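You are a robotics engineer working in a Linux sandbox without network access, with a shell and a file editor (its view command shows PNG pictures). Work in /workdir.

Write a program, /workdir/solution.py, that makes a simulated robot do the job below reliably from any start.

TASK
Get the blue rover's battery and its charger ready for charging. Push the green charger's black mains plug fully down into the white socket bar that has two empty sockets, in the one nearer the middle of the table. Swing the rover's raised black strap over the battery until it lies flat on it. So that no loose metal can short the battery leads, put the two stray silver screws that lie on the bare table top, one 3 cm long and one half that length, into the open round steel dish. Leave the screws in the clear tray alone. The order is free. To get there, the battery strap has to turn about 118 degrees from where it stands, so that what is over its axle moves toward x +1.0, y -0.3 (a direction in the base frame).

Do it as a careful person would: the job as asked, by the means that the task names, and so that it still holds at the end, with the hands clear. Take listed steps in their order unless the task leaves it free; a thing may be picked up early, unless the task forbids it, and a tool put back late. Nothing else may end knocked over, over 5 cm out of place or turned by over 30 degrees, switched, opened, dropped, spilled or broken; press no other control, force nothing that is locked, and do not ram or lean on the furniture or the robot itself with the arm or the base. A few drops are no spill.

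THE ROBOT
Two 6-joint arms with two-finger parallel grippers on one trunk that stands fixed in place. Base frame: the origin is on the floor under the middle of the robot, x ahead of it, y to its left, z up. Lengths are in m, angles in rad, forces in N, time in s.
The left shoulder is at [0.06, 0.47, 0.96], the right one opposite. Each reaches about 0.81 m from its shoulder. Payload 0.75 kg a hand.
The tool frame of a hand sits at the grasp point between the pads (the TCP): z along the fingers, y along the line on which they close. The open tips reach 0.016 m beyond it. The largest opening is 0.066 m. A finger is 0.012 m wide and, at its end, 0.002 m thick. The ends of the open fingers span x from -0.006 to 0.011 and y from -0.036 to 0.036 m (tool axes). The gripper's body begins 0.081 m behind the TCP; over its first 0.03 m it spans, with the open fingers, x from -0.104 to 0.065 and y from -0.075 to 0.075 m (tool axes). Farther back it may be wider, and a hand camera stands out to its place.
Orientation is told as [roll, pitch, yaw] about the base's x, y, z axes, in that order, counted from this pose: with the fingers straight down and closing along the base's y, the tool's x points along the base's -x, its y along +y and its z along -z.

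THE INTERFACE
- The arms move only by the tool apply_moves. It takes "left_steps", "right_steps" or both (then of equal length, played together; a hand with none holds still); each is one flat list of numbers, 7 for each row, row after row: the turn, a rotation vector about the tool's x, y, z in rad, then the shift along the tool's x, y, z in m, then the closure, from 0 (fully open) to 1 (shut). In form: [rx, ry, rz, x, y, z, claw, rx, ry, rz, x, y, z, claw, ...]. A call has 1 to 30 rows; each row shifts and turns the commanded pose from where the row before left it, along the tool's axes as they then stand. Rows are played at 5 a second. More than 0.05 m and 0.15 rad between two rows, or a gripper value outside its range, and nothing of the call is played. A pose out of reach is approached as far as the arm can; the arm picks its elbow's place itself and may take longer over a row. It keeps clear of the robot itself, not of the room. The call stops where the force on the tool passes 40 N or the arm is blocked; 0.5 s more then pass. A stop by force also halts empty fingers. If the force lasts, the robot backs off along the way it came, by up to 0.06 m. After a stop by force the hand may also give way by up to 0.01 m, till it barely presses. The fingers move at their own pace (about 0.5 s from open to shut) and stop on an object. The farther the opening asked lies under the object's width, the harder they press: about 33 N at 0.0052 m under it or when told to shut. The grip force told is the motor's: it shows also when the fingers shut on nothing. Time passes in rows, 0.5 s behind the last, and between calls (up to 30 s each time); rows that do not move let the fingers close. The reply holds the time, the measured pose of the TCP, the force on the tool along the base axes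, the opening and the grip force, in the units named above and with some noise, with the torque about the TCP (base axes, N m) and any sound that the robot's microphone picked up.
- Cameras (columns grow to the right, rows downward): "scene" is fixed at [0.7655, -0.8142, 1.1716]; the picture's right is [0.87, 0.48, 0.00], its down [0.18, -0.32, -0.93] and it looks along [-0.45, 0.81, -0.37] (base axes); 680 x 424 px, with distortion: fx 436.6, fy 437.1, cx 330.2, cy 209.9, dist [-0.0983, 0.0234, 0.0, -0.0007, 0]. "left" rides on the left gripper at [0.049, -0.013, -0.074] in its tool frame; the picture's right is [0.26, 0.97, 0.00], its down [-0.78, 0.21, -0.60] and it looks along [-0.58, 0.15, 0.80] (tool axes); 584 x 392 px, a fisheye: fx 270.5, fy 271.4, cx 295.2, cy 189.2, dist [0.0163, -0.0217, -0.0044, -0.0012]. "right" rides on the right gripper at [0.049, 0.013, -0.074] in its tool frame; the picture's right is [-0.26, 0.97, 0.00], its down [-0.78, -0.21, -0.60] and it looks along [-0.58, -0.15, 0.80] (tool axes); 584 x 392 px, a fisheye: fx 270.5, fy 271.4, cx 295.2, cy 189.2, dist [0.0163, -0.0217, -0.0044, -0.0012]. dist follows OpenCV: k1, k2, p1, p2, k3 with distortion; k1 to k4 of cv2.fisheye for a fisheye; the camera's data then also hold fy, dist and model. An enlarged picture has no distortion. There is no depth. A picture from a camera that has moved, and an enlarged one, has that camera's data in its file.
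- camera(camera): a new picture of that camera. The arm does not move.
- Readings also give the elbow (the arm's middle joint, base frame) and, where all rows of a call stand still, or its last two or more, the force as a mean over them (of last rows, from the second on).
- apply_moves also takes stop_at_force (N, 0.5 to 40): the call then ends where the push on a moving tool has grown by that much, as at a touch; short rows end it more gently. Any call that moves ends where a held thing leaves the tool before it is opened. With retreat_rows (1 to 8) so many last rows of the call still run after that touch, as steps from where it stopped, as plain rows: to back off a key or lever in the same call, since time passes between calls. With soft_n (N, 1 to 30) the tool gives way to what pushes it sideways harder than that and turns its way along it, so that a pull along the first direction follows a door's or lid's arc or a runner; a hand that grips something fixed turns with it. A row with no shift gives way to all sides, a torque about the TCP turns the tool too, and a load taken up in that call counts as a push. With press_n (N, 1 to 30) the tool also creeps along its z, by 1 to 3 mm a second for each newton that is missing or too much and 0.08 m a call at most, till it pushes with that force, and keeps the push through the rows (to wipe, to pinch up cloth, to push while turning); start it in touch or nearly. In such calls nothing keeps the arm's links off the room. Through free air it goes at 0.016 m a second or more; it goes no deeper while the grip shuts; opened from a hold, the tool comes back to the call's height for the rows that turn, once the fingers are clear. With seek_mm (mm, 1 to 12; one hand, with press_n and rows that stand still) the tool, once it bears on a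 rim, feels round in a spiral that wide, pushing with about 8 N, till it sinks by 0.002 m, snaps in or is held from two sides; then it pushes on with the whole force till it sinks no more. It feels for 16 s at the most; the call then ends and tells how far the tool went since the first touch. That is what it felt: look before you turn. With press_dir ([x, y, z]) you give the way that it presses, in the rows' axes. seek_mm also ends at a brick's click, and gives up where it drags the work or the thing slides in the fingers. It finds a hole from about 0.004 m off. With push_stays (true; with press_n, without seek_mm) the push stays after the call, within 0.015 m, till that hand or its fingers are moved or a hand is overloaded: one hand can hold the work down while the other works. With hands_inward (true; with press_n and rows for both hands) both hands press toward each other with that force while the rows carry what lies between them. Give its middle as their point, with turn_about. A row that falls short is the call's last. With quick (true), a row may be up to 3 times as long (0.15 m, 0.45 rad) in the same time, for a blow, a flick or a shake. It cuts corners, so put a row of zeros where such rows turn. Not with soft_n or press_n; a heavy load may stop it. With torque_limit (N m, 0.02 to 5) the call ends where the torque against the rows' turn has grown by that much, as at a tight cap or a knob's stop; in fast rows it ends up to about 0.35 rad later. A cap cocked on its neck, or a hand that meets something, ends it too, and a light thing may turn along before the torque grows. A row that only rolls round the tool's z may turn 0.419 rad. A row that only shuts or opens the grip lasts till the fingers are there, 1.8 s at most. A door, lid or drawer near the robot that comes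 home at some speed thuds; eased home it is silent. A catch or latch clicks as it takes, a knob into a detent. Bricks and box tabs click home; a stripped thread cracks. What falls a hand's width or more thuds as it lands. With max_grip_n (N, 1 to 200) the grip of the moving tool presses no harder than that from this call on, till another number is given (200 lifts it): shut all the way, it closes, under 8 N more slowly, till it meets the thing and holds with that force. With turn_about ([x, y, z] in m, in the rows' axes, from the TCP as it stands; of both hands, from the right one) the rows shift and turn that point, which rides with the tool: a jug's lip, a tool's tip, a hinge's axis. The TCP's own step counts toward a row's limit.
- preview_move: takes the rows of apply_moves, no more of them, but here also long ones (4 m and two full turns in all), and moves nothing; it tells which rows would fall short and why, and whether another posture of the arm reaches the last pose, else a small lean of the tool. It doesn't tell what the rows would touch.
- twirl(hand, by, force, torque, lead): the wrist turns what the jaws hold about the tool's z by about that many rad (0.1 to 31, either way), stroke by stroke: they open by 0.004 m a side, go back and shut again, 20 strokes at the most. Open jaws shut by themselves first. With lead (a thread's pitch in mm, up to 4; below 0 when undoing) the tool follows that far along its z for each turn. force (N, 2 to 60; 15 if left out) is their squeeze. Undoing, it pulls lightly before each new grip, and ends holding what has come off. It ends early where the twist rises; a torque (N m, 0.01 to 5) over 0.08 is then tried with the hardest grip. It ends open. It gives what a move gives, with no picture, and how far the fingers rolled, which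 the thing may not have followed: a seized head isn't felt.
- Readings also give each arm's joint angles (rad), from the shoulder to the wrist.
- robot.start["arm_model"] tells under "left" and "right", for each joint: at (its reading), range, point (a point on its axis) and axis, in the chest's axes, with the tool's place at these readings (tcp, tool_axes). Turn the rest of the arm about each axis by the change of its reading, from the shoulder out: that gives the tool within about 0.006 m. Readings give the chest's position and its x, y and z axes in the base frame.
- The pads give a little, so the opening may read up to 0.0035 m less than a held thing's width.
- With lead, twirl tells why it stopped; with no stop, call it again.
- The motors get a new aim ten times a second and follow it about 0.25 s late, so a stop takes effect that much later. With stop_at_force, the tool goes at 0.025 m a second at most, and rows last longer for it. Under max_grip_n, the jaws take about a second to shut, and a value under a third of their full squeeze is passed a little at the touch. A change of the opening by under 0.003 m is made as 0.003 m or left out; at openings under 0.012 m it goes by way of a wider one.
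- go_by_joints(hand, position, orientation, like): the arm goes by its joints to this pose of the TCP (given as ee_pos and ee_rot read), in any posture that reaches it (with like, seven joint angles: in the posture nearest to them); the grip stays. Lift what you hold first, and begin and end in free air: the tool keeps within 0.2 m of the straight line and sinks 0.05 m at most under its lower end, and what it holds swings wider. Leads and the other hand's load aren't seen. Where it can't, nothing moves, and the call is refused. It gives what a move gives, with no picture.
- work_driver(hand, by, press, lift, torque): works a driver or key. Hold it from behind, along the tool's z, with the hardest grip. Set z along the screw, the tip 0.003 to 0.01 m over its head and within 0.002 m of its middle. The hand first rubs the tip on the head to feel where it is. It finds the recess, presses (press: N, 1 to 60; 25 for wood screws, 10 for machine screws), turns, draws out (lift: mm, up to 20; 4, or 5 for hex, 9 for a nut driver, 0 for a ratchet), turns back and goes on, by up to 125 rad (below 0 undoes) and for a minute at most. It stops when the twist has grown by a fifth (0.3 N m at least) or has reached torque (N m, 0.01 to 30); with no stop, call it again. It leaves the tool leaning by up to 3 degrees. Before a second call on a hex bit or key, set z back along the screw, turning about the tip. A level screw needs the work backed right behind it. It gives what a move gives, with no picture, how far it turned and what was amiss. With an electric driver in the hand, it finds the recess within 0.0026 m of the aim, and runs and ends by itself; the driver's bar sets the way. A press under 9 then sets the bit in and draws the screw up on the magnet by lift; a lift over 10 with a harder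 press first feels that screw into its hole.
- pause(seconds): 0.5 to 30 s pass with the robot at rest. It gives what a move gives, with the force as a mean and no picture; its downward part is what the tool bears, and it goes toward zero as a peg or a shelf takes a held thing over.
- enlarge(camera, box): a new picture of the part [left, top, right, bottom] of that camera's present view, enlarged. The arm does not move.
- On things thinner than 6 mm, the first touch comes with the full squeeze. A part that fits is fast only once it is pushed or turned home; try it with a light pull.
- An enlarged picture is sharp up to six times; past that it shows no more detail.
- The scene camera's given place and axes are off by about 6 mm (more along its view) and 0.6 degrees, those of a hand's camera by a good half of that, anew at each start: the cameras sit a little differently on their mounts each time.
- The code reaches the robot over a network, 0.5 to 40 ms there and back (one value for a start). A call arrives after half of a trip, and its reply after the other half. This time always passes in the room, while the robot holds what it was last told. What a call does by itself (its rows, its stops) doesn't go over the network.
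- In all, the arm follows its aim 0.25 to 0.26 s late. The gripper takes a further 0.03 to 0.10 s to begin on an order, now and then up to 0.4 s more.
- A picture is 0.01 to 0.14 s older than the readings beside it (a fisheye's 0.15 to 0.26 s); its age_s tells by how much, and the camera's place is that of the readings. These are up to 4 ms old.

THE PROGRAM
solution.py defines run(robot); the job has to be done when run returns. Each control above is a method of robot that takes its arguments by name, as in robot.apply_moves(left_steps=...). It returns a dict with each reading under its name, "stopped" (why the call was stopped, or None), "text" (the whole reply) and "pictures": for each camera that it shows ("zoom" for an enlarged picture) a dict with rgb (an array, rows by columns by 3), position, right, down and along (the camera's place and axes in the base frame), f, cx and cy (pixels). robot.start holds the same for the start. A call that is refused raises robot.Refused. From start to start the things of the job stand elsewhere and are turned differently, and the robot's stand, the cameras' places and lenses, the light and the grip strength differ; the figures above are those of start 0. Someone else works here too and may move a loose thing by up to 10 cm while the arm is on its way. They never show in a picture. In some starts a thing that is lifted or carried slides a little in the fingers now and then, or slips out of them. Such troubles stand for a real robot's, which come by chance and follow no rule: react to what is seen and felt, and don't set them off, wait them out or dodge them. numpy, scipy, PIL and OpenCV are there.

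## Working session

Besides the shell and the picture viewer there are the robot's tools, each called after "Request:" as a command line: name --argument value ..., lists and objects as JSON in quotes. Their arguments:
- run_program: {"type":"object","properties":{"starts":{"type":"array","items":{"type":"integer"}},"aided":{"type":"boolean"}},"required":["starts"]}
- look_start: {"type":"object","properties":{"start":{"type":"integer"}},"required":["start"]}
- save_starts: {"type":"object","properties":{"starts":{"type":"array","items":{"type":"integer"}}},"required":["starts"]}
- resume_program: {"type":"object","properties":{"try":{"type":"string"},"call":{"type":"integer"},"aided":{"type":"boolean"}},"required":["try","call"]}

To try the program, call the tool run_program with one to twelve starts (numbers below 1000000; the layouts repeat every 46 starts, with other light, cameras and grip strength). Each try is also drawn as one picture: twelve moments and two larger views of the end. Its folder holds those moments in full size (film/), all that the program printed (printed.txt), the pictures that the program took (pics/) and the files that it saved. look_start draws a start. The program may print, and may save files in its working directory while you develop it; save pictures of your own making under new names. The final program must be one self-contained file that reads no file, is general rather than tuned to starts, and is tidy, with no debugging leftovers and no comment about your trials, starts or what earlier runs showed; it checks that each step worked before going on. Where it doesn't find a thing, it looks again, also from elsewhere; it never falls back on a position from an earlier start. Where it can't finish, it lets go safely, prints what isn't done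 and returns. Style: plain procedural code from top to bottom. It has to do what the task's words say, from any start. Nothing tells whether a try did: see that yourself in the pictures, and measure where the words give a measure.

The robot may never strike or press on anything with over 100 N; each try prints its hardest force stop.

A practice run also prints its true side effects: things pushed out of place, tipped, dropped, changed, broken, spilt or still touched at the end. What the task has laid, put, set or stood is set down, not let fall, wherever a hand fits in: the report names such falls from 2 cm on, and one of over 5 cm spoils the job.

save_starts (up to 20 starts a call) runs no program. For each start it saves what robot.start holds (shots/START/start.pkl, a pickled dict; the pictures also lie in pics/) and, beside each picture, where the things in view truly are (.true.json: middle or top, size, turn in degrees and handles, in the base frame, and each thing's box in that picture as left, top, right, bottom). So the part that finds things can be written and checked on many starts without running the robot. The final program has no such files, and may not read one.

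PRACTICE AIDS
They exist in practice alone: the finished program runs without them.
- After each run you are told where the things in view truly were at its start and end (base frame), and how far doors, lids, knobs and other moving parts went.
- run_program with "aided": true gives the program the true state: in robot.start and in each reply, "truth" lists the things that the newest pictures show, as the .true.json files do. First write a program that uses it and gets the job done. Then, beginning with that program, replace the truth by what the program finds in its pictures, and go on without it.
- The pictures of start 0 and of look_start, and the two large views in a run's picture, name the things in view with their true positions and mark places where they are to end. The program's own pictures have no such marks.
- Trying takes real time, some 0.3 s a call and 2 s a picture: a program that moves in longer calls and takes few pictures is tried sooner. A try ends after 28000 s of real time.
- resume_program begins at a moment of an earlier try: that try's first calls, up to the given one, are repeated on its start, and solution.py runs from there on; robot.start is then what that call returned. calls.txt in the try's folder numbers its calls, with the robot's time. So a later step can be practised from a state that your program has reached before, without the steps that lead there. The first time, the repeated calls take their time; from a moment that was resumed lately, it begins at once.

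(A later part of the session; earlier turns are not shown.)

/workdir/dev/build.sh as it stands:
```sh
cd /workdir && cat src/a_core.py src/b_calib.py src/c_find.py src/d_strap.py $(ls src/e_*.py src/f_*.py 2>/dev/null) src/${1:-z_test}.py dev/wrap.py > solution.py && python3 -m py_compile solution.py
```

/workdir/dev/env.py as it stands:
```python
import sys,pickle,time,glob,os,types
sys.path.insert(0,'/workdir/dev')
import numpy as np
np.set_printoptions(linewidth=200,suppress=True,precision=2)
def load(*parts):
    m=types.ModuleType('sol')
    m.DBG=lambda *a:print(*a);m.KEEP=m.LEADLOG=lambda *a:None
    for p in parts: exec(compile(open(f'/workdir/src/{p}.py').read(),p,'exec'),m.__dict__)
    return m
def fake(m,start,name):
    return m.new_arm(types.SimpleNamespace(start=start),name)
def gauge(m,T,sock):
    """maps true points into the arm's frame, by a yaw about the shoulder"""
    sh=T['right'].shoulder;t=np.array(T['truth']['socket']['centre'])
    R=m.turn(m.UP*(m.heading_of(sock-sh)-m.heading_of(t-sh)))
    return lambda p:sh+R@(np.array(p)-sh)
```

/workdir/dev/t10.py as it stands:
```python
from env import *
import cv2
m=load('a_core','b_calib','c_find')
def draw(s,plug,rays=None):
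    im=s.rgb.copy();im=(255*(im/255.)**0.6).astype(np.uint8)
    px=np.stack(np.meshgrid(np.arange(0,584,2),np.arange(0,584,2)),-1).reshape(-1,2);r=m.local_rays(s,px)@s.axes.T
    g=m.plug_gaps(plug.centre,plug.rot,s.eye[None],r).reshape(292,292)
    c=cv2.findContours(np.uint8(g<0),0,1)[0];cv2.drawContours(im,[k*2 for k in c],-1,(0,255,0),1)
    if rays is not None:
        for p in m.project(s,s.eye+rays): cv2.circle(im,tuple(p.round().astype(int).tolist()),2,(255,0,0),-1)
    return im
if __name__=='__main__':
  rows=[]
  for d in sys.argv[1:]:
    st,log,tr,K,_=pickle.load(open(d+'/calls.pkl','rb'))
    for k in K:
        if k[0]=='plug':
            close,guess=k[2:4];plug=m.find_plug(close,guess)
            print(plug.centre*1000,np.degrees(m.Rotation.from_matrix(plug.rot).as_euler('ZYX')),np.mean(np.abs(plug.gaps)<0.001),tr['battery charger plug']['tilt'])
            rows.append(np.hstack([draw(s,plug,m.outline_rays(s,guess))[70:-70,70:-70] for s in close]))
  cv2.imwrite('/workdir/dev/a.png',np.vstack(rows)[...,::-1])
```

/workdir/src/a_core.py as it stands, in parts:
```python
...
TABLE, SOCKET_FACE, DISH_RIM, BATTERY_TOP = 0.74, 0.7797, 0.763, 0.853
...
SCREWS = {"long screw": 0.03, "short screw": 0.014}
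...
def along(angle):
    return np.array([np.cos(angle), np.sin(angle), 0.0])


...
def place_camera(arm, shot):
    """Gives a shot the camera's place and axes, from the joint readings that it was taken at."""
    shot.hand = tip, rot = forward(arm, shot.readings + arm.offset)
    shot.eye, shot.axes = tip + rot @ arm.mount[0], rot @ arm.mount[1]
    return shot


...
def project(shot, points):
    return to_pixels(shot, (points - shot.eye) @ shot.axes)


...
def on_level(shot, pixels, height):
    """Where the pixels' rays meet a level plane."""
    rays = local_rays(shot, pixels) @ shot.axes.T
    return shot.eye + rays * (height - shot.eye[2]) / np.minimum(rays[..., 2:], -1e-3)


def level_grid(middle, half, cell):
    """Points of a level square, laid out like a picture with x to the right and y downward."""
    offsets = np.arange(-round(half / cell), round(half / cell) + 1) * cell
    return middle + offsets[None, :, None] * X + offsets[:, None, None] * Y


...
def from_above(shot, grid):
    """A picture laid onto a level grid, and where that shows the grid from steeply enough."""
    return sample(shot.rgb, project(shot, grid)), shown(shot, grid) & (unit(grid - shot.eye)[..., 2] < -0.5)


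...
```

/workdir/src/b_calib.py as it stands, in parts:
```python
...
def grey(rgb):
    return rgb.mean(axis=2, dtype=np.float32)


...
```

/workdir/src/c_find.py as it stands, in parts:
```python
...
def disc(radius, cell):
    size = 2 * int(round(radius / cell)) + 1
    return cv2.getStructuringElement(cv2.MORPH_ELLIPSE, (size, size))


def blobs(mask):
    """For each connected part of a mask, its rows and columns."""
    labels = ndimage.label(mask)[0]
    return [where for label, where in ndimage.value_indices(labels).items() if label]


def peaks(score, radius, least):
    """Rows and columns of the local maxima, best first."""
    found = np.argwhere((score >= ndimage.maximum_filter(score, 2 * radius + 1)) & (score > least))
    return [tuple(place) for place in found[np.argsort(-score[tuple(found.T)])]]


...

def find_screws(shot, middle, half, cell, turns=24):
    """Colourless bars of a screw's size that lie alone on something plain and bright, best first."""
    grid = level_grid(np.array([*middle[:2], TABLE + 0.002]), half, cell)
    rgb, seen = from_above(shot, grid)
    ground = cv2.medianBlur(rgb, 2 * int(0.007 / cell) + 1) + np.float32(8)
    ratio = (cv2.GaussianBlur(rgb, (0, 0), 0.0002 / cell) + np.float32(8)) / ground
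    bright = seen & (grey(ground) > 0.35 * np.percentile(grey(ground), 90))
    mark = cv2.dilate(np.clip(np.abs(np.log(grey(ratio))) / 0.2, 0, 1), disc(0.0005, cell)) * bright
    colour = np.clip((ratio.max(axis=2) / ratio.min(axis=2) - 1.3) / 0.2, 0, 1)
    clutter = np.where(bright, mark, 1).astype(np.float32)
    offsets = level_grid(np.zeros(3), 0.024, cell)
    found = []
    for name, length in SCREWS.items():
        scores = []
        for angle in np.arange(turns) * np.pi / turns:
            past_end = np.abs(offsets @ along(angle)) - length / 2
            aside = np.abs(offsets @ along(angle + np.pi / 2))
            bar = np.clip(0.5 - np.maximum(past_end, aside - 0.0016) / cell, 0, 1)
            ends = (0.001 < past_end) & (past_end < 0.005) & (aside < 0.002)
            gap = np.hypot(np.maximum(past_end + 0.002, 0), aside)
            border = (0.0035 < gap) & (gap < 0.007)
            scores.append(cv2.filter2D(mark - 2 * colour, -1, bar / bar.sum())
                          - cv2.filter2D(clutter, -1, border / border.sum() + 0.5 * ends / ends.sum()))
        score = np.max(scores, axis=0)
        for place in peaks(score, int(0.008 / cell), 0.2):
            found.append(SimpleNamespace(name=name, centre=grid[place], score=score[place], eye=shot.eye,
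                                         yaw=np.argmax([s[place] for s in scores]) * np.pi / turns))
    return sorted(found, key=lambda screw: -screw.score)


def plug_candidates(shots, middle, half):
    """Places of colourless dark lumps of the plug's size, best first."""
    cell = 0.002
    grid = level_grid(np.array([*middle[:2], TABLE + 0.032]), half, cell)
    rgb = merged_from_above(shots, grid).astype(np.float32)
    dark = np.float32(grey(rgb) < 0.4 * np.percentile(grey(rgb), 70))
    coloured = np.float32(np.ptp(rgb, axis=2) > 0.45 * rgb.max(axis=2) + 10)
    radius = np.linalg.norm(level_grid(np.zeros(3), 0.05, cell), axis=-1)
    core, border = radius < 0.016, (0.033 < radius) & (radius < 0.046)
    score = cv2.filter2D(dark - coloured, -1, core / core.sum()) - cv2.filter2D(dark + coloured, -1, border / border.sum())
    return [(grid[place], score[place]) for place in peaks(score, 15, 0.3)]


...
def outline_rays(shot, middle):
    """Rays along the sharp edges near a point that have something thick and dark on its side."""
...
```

View /workdir/dev/b.png

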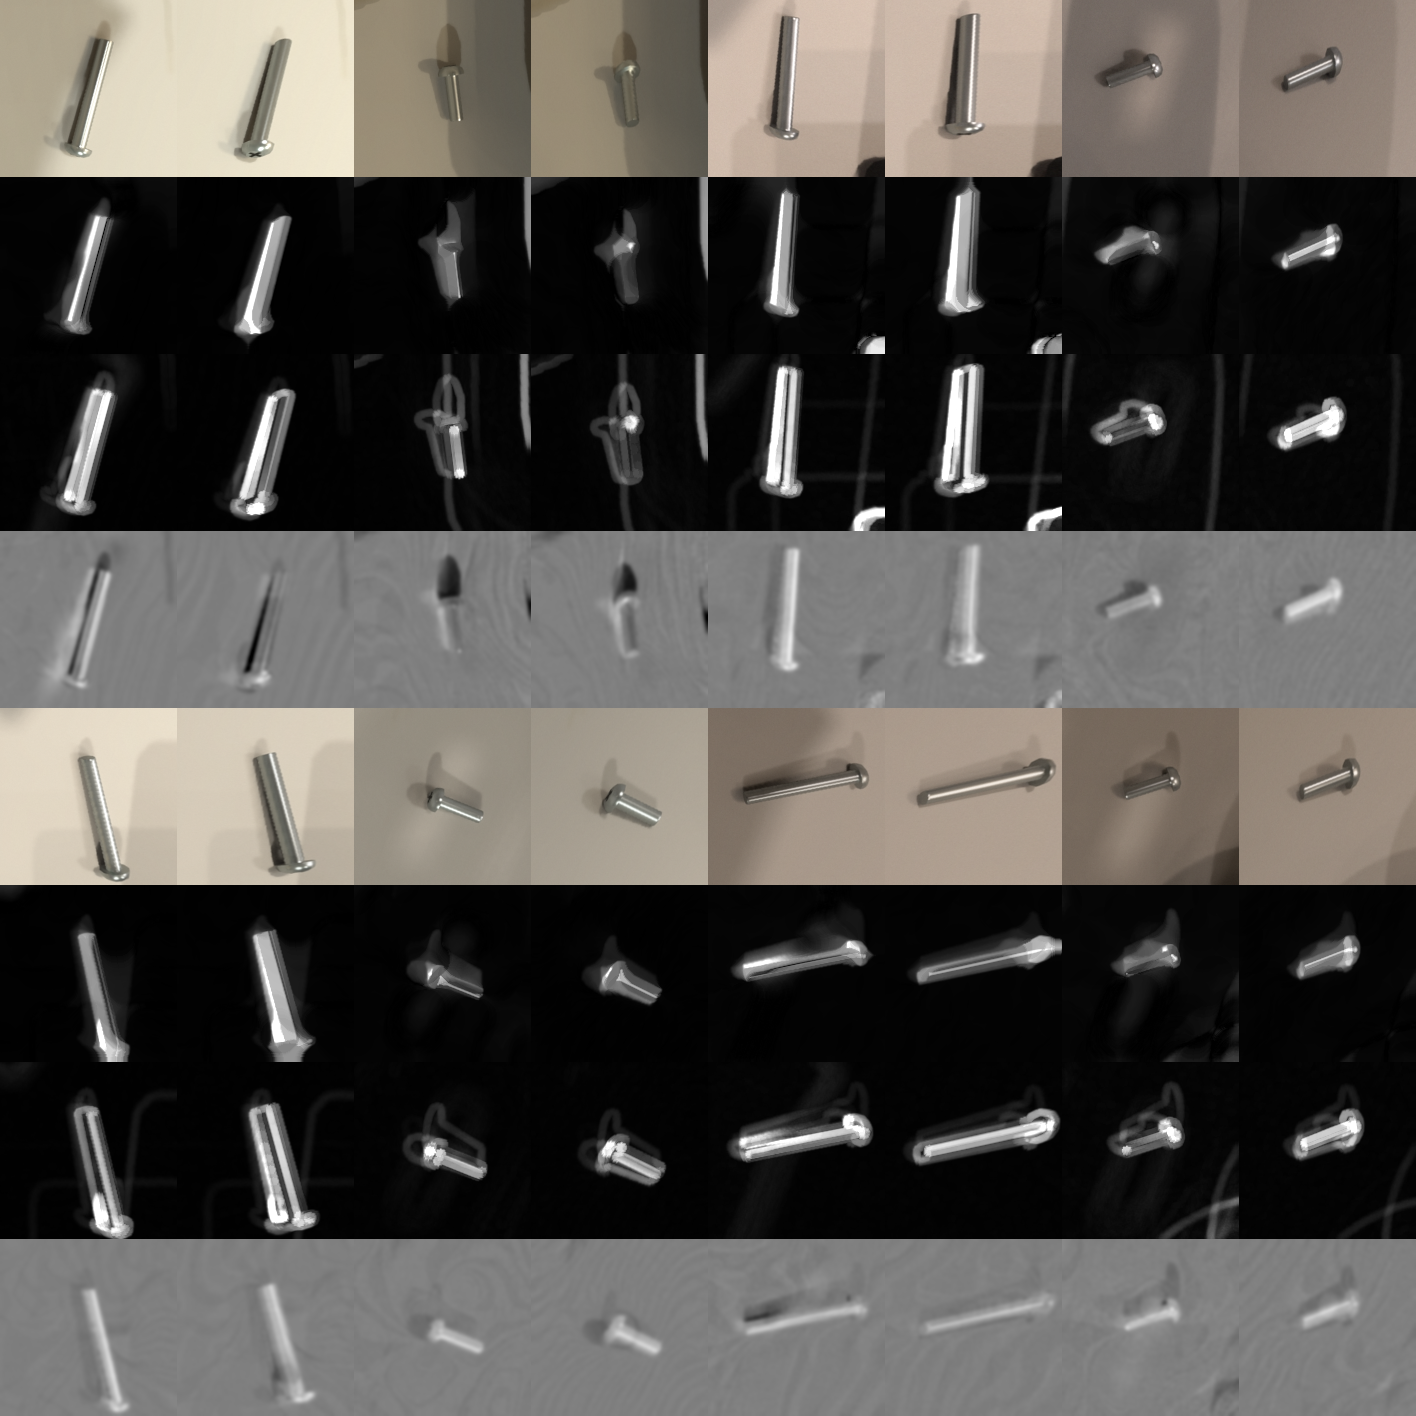

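```bash
cd /workdir/dev && cat summ.py | head -20; python3 - <<'E'
from env import *
import json
for s in range(30):
    T={}
    for f in glob.glob(f'/workdir/shots/{s}/pics/*.true.json')+glob.glob(f'/workdir/shots/{s}/*.true.json'):
        j=json.load(open(f))
        for t in (j if isinstance(j,list) else j.get('things',[])): T[t['name']]=t
    o=[]
    for n in('long screw','short screw'):
        if n in T:
            c=np.array(T[n]['centre'][:2]);v=c-[.06,-.47];a=(T[n]['yaw']-np.degrees(np.arctan2(v[1],v[0]))+90)%180-90
            o.append('%.3f,%6.3f r%.2f a%3d'%(*c,np.linalg.norm(v),a))
        else:o.append(' '*23)
    print(s,T.get('socket',{}).get('centre',[0,0])[:2],'|'.join(o),T.get('steel parts dish',{}).get('centre',[0,0])[:2])
E
```

```text
import json,glob,pickle
for s in range(30):
    th={}
    for c in ['scene','left','right']:
        for t in json.load(open(f'shots/{s}/pics/000_{c}.true.json'))['things']:
            th.setdefault(t['name'],t)
    d=pickle.load(open(f'shots/{s}/start.pkl','rb'))
    o=f'{s:2d} '
    for n in ['battery charger plug','socket','long screw','short screw','steel parts dish']:
        t=th.get(n)
        o+= f"{n.split()[-1][:4] if 'screw' not in n else n[:4]} "+(f"{t['centre']} y{t['yaw']:.0f} t{t['tilt']} | " if t else 'None | ')
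    t=th.get('battery strap')
    print(o)
    if t: print('     strap',t['pivot'],t['axis'],t['now'],t['handles'], 'start', th.get('start button',{}).get('centre'), 'L',d['left_ee_pos'],'R',d['right_ee_pos'], d['chest position'], d['scene']['position'] if 'scene' in d else d['pictures']['scene']['position'])
0 [0.402, -0.31] 0.581,-0.152 r0.61 a 75|0.492,-0.411 r0.44 a 75 [0.619, -0.243]
1 [0.402, -0.31] 0.609,-0.078 r0.67 a 60|0.552,-0.317 r0.52 a-37 [0.649, -0.225]
2 [0.352, -0.26] 0.528,-0.125 r0.58 a-28|0.532,-0.286 r0.51 a 50 [0.59, -0.2]
3 [0.352, -0.36] 0.540,-0.081 r0.62 a-75|0.548,-0.382 r0.50 a-19 [0.577, -0.263]
4 [0.352, -0.36]                        |                        [0.577, -0.314]
5 [0.352, -0.31] 0.630,-0.076 r0.69 a-24|0.592,-0.352 r0.54 a-13 [0.588, -0.169]
6 [0.352, -0.36] 0.535,-0.190 r0.55 a-49|0.637,-0.370 r0.59 a-79 [0.59, -0.3]
7 [0.352, -0.31] 0.521,-0.081 r0.60 a-10|                        [0.58, -0.255]
8 [0.352, -0.21] 0.559, 0.009 r0.69 a  4|0.420,-0.283 r0.41 a 35 [0.567, -0.087]
9 [0.352, -0.31]                        |0.491,-0.284 r0.47 a 27 [0.577, -0.235]
10 [0.352, -0.31] 0.625,-0.167 r0.64 a 71|                        [0.59, -0.25]
11 [0.352, -0.31] 0.574,-0.101 r0.63 a-31|                        [0.559, -0.23]
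12 [0.402, -0.31] 0.672,-0.165 r0.68 a-74|0.612,-0.317 r0.57 a-26 [0.627, -0.238]
13 [0.352, -0.26] 0.573,-0.038 r0.67 a 38|                        [0.579, -0.231]
14 [0.352, -0.26]                        |0.441,-0.358 r0.40 a 27 [0.581, -0.23]
15 [0.402, -0.31] 0.650,-0.133 r0.68 a-78|0.670,-0.335 r0.62 a-27 [0.622, -0.249]
16 [0.352, -0.31] 0.559,-0.152 r0.59 a 44|0.519,-0.275 r0.50 a-64 [0.59, -0.25]
17 [0.402, -0.31] 0.629,-0.092 r0.68 a 43|                        [0.62, -0.291]
18 [0.352, -0.31] 0.570,-0.094 r0.63 a 86|0.420,-0.377 r0.37 a 86 [0.593, -0.275]
19 [0.352, -0.31]                        |                        [0.566, -0.276]
20 [0.352, -0.31] 0.620,-0.167 r0.64 a-77|0.475,-0.328 r0.44 a 24 [0.588, -0.287]
21 [0.352, -0.36] 0.560,-0.172 r0.58 a 64|0.566,-0.376 r0.51 a 79 [0.574, -0.273]
22 [0.352, -0.31] 0.532,-0.176 r0.56 a-31|0.484,-0.323 r0.45 a 48 [0.582, -0.261]
23 [0.352, -0.31] 0.565,-0.185 r0.58 a-81|                        [0.593, -0.271]
24 [0.352, -0.31] 0.630,-0.155 r0.65 a-79|0.412,-0.376 r0.36 a 65 [0.572, -0.249]
25 [0.402, -0.36] 0.595,-0.161 r0.62 a  8|0.550,-0.366 r0.50 a-45 [0.637, -0.26]
26 [0.402, -0.26] 0.611,-0.112 r0.66 a 52|0.476,-0.354 r0.43 a 58 [0.606, -0.204]
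27 [0.352, -0.31] 0.570,-0.118 r0.62 a-27|0.480,-0.350 r0.44 a-65 [0.559, -0.225]
28 [0.352, -0.31] 0.582,-0.147 r0.61 a-44|0.522,-0.289 r0.50 a-40 [0.58, -0.222]
29 [0.352, -0.26] 0.541,-0.094 r0.61 a-71|0.466,-0.275 r0.45 a 25 [0.572, -0.224]
```

```bash
cd /workdir && python3 - <<'E'
import re
s=open('src/c_find.py').read()
a=s.index('def find_screws(');b=s.index('def plug_candidates(')
new='''def steel_marks(shot, grid):
    """For each cell of a level grid: how much it looks like a bit of a small steel part, and how unlike bare table."""
    cell = np.linalg.norm(grid[0, 1] - grid[0, 0])
    rgb, seen = from_above(shot, grid)
    fine = np.log(cv2.GaussianBlur(np.float32(rgb), (0, 0), 0.6) + 8)
    ground = cv2.medianBlur(rgb, 2 * int(0.007 / cell) + 1) + np.float32(8)
    tint = cv2.GaussianBlur(fine - np.log(ground), (0, 0), 0.0003 / cell)
    contrast = np.clip(cv2.morphologyEx(grey(fine), cv2.MORPH_GRADIENT, disc(0.0008, cell)) / 0.4, 0, 1)
    bluish = np.clip((tint[..., 2] - tint[..., 0]) / 0.06, -1, 1)
    coloured = np.clip((np.ptp(tint, axis=2) - 0.25) / 0.15, 0, 1)
    black = np.clip((-0.8 - grey(tint)) / 0.3, 0, 1)
    bare = seen & (grey(ground) > 0.3 * np.percentile(grey(shot.rgb), 85))
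    steel = (0.65 * contrast + 0.35 * bluish - 1.5 * np.maximum(coloured, 0.6 * black)) * bare
    return np.float32(steel), np.float32(np.where(bare, contrast, 1))


def screw_match(marks, cell, length, yaw):
    """How well a screw with its head toward yaw explains the marks round each cell."""
    offsets = level_grid(np.zeros(3), length / 2 + 0.008, cell)
    ahead, aside = offsets @ along(yaw), np.abs(offsets @ along(yaw + np.pi / 2))
    outside = np.minimum(np.maximum(np.abs(ahead) - length / 2, aside - 0.0016),
                         np.maximum(np.abs(ahead - length / 2 + 0.0014) - 0.0014, aside - 0.003))
    body, border = np.clip(0.5 - outside / cell, 0, 1), (0.0015 < outside) & (outside < 0.0045)
    beyond_ends = border & (aside < 0.002)
    return (cv2.filter2D(marks[0], -1, body / body.sum())
            - cv2.filter2D(marks[1], -1, 0.7 * border / border.sum() + 0.3 * beyond_ends / beyond_ends.sum()))


def screw_candidates(shots, middle, half):
    """Places on the table where the two best pictures show something like a screw, best first."""
    fine = level_grid(np.array([*middle[:2], TABLE + 0.002]), half, 0.0005)
    scores = [np.zeros(fine[::2, ::2].shape[:2])]
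    for shot in shots:
        marks = [cv2.GaussianBlur(mark, (3, 3), 0)[::2, ::2] for mark in steel_marks(shot, fine)]
        score = np.max([screw_match(marks, 0.001, length, yaw)
                        for length in SCREWS.values() for yaw in np.arange(18) * np.pi / 9], axis=0)
        scores.append(cv2.dilate(score, disc(0.002, 0.001)))
    score = cv2.GaussianBlur(np.sort(scores, axis=0)[-2:].mean(axis=0), (0, 0), 1.5)
    return [(fine[::2, ::2][place], score[place]) for place in peaks(score, 15, 0.1)]


'''
open('src/c_find.py','w').write(s[:a]+new+s[b:])
E
cat > dev/t14.py <<'E'
from env import *
import cv2
m=load('a_core','b_calib','c_find')
rows=[]
for d in sys.argv[1:]:
    T=pickle.load(open(f'/workdir/runs/007_start{d}/cal.pkl','rb'));Z=T['Z']
    for s in Z+T['R']:
        s.opening=0.066;m.place_camera(T['right'],s)
    t=time.time();C=m.screw_candidates(Z,np.array([0.57,-0.2]),0.32);t=time.time()-t
    o=[];row=[]
    for p,sc in C[:12]:
        tag=''.join(n[0].upper() for n in m.SCREWS if n in T['truth'] and np.linalg.norm(p[:2]-T['truth'][n]['centre'][:2])<0.022)
        o.append('%s%.2f'%(tag,sc))
        g=m.level_grid(p,0.025,0.0004);b=min(Z,key=lambda s:np.linalg.norm(m.project(s,p)-292));row.append(m.from_above(b,g)[0])
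    print(d,'%.1fs'%t,len(C),' '.join(o));rows.append(np.hstack((row+[row[0]*0]*12)[:12]))
cv2.imwrite('/workdir/dev/b.png',np.vstack(rows)[...,::-1])
E
cd dev && python3 t14.py 0 1 3 4 5 8 13 28
```

```text
0 32.7s 75 0.52 0.47 0.46 0.41 0.40 0.40 0.39 0.37 L0.37 0.35 0.35 0.33
1 31.2s 73 S0.48 L0.45 0.37 0.36 0.35 0.32 0.32 0.32 0.31 0.31 0.28 0.28
3 29.3s 73 S0.48 L0.42 0.38 0.35 0.32 0.32 0.32 0.31 0.31 0.26 0.26 0.25
4 31.8s 66 L0.54 0.46 0.39 0.37 0.33 0.33 0.30 S0.30 0.29 0.29 0.29 0.28
5 32.1s 81 0.44 0.41 0.39 S0.38 L0.38 0.34 0.32 0.31 0.30 0.30 0.28 0.27
8 26.6s 69 L0.56 S0.46 0.39 0.38 0.33 0.33 0.32 0.32 0.30 0.30 0.30 0.29
13 31.6s 86 L0.53 S0.47 0.38 0.36 0.32 0.32 0.31 0.30 0.29 0.28 0.27 0.27
28 33.1s 87 S0.53 L0.42 0.35 0.34 0.33 0.32 0.32 0.31 0.30 0.29 0.29 0.29
```

View /workdir/dev/b.png

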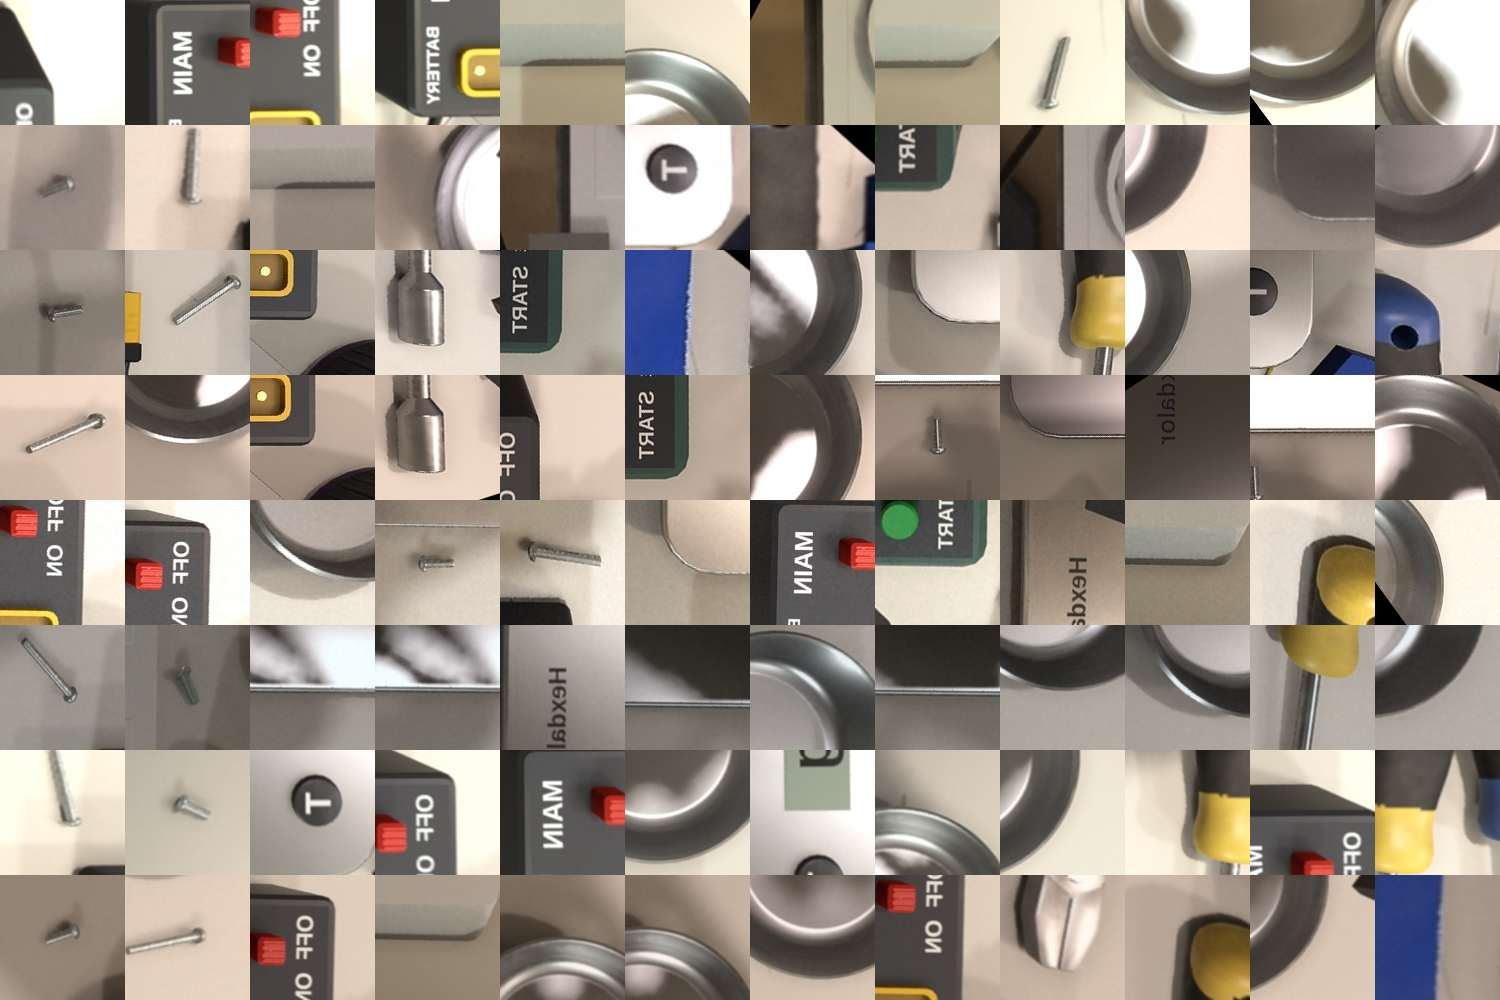

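```bash
cd /workdir && python3 - <<'E'
s=open('src/c_find.py').read()
a=s.index('def steel_marks(');b=s.index('def screw_match(')
s=s[:a]+'''def steel_marks(shot, grid):
    """For each cell of a level grid: how much it looks like a bit of a small steel part, and how unlike bare table."""
    cell = np.linalg.norm(grid[0, 1] - grid[0, 0])
    rgb, seen = from_above(shot, grid)
    fine = np.log(cv2.GaussianBlur(np.float32(rgb), (0, 0), 0.6) + 8)
    ground = cv2.medianBlur(rgb, 2 * int(0.007 / cell) + 1) + np.float32(8)
    tint = cv2.GaussianBlur(fine - np.log(ground), (0, 0), 0.0003 / cell)
    contrast = np.clip(cv2.morphologyEx(grey(fine), cv2.MORPH_GRADIENT, disc(0.0008, cell)) / 0.5, 0, 1)
    bluish = np.clip((tint[..., 2] - tint[..., 0]) / 0.06, -1, 1)
    coloured = np.clip((np.ptp(tint, axis=2) - 0.25) / 0.15, 0, 1)
    black = np.clip((-0.8 - grey(tint)) / 0.3, 0, 1)
    bare = seen & (grey(ground) > 0.27 * np.percentile(grey(shot.rgb), 85))
    steel = (0.65 * contrast + 0.35 * bluish - 1.5 * np.maximum(coloured, 0.6 * black)) * bare
    return np.float32(steel), np.float32(np.where(bare, contrast, 1))


'''+s[b:]
a=s.index('def screw_candidates(');b=s.index('def plug_candidates(')
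s=s[:a]+'''def lone_marks(shot):
    """Marks of about a screw's size that lie by themselves on the table: each one's place and likeness to steel."""
    middle = on_level(shot, np.array(shot.rgb.shape[1::-1]) / 2, TABLE + 0.002)
    grid = level_grid(middle, 0.17, 0.0005)
    steel, clutter = steel_marks(shot, grid)
    marks = []
    for level in (0.2, 0.35, 0.55, 0.85):
        for where in blobs(cv2.morphologyEx(np.uint8(clutter > level), cv2.MORPH_CLOSE, disc(0.001, 0.0005))):
            if 80 < len(where[0]) < 1600:
                width, length = np.sqrt(12 * np.linalg.eigvalsh(np.cov(grid[where][:, :2].T)))
                if 0.009 < length < 0.04 and width < 0.012:
                    marks.append((grid[where].mean(axis=0), np.mean(np.sort(steel[where])[len(where[0]) // 3:])))
    return sorted(marks, key=lambda mark: -mark[1])


def screw_candidates(shots):
    """Places that may hold a screw, first those that several pictures agree on."""
    views = [lone_marks(shot) for shot in shots]
    rated = [(place, sum(max([0] + [likeness * np.exp(-(np.linalg.norm(other - place) / 0.005) ** 2)
                                    for other, likeness in view]) for view in views))
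             for view in views for place, likeness in view if likeness > 0.2]
    found = []
    for place, score in sorted(rated, key=lambda mark: -mark[1]):
        if all(np.linalg.norm(place - other) > 0.018 for other, _ in found):
            found.append((place, score))
    return found


'''+s[b:]
open('src/c_find.py','w').write(s)
E
cd dev && sed -i 's/m.screw_candidates(Z,np.array(\[0.57,-0.2\]),0.32)/[c for c in m.screw_candidates(Z) if np.linalg.norm((c[0]-T["right"].shoulder)[:2])<0.76]/' t14.py && python3 t14.py 0 1 3 4 5 8 13 28
```

```text
0 4.5s 42 1.49 1.38 S1.29 1.03 1.03 1.00 0.92 L0.90 0.78 0.76 0.76 0.74
1 4.8s 32 S1.93 L0.97 0.87 0.81 0.78 0.76 0.74 0.67 0.66 0.65 0.60 0.59
3 4.6s 22 1.33 0.94 L0.93 S0.87 0.84 0.76 0.75 0.73 0.72 0.66 0.64 0.61
4 4.6s 22 L1.44 1.30 S0.98 0.86 0.85 0.82 0.80 0.76 0.74 0.71 0.66 0.63
5 4.6s 38 1.12 L0.97 0.96 0.92 0.90 S0.88 0.83 0.82 0.75 0.72 0.71 0.70
8 4.4s 25 S1.48 L1.47 0.81 0.74 0.67 0.67 0.63 0.63 0.61 0.60 0.55 0.52
13 4.7s 32 S1.15 L1.15 0.82 0.78 0.77 0.76 0.76 0.74 0.73 0.72 0.69 0.63
28 4.6s 32 S3.07 L1.27 1.17 1.16 0.92 0.91 0.88 0.85 0.77 0.74 0.74 0.72
```

View /workdir/dev/b.png

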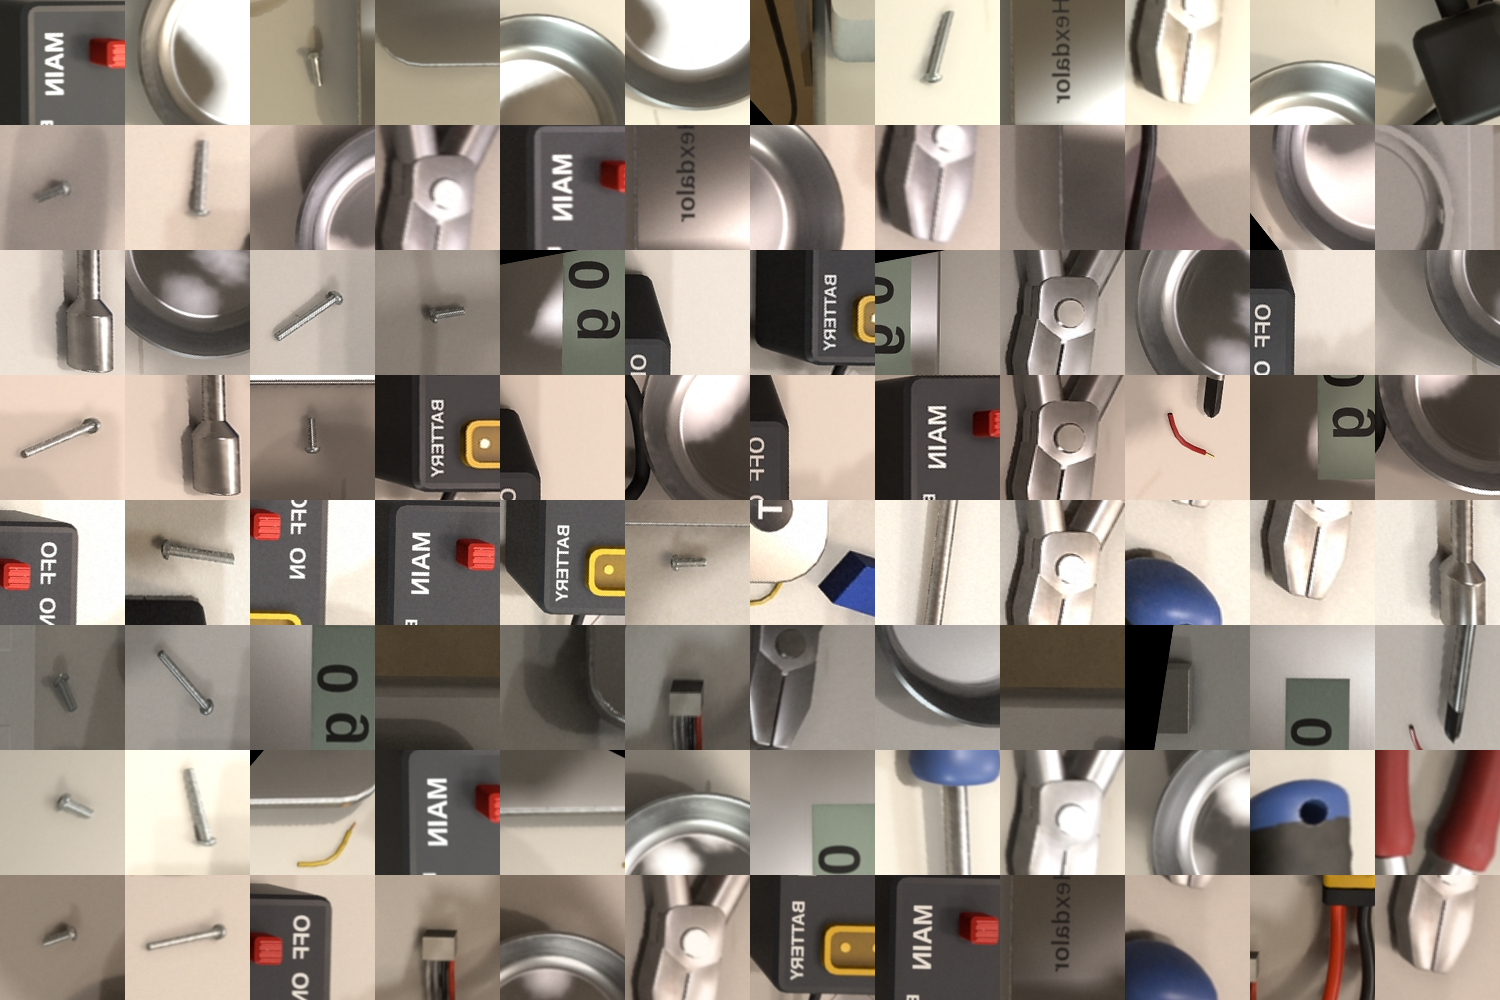

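```bash
cd /workdir && python3 - <<'E'
s=open('src/c_find.py').read()
a=s.index('def lone_marks(');b=s.index('def screw_candidates(')
s=s[:a]+'''def lone_marks(shot):
    """Marks of about a screw's size that lie by themselves on the table: each one's place and likeness to steel."""
    middle = on_level(shot, np.array(shot.rgb.shape[1::-1]) / 2, TABLE + 0.002)
    grid = level_grid(middle, 0.17, 0.0005)
    steel, clutter = steel_marks(shot, grid)
    marks = []
    for level in (0.2, 0.35, 0.55, 0.85):
        labels = ndimage.label(cv2.morphologyEx(np.uint8(clutter > level), cv2.MORPH_CLOSE, disc(0.001, 0.0005)))[0]
        for label, box in enumerate(ndimage.find_objects(labels), 1):
            if 18 <= max(labels[box].shape) <= 80:
                window = tuple(slice(max(part.start - 14, 0), part.stop + 14) for part in box)
                gap = ndimage.distance_transform_edt(labels[window] != label, 0.0005)
                points = grid[window][gap == 0]
                width, length = np.sqrt(12 * np.abs(np.linalg.eigvalsh(np.cov(points[:, :2].T))))
                if 0.009 < length < 0.04 and 0.0025 < width < 0.012:
                    around = np.percentile(clutter[window][(0.002 < gap) & (gap < 0.006)], 93)
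                    marks.append((points.mean(axis=0), np.mean(steel[window][gap == 0]) - around))
    return marks


'''+s[b:].replace('if likeness > 0.2]','if likeness > 0.05]')
open('src/c_find.py','w').write(s)
E
cd dev && python3 t14.py 0 1 3 4 5 8 13 28
```

```text
0 4.0s 7 L0.55 0.42 0.28 0.24 0.21 S0.21 0.06
1 4.0s 13 S0.89 L0.58 0.32 0.25 0.21 0.20 0.15 0.13 0.12 0.12 0.10 0.09
3 4.2s 7 S0.45 L0.39 0.37 0.18 0.14 0.08 0.05
4 4.4s 6 L0.93 S0.51 0.34 0.18 0.17 0.12
5 4.2s 6 L0.64 S0.41 0.34 0.20 0.19 0.07
8 4.1s 3 L0.90 S0.65 0.05
13 3.9s 6 L0.69 S0.66 0.42 0.28 0.27 0.13
28 3.3s 8 S1.62 L0.71 0.38 0.27 0.25 0.22 0.18 0.06
```

```bash
cd /workdir/dev && cat > t15.py <<'E'
from env import *
import cv2
from t10 import m,draw
ims=[]
for d in sys.argv[1:]:
    st,log,tr,K,_=pickle.load(open(d+'/calls.pkl','rb'))
    for k in K:
        if k[0]=='refit':
            s,c,p=k[2:5];ims.append(draw(s,p,m.outline_rays(s,c))[60:-30,60:-60])
ims=ims[:8];ims+=[ims[0]*0]*(-len(ims)%4)
cv2.imwrite('/workdir/dev/a.png',np.vstack([np.hstack(ims[i:i+4]) for i in range(0,len(ims),4)])[...,::-1])
E
python3 t15.py ../runs/010_start1
```

```text
(no output)
```

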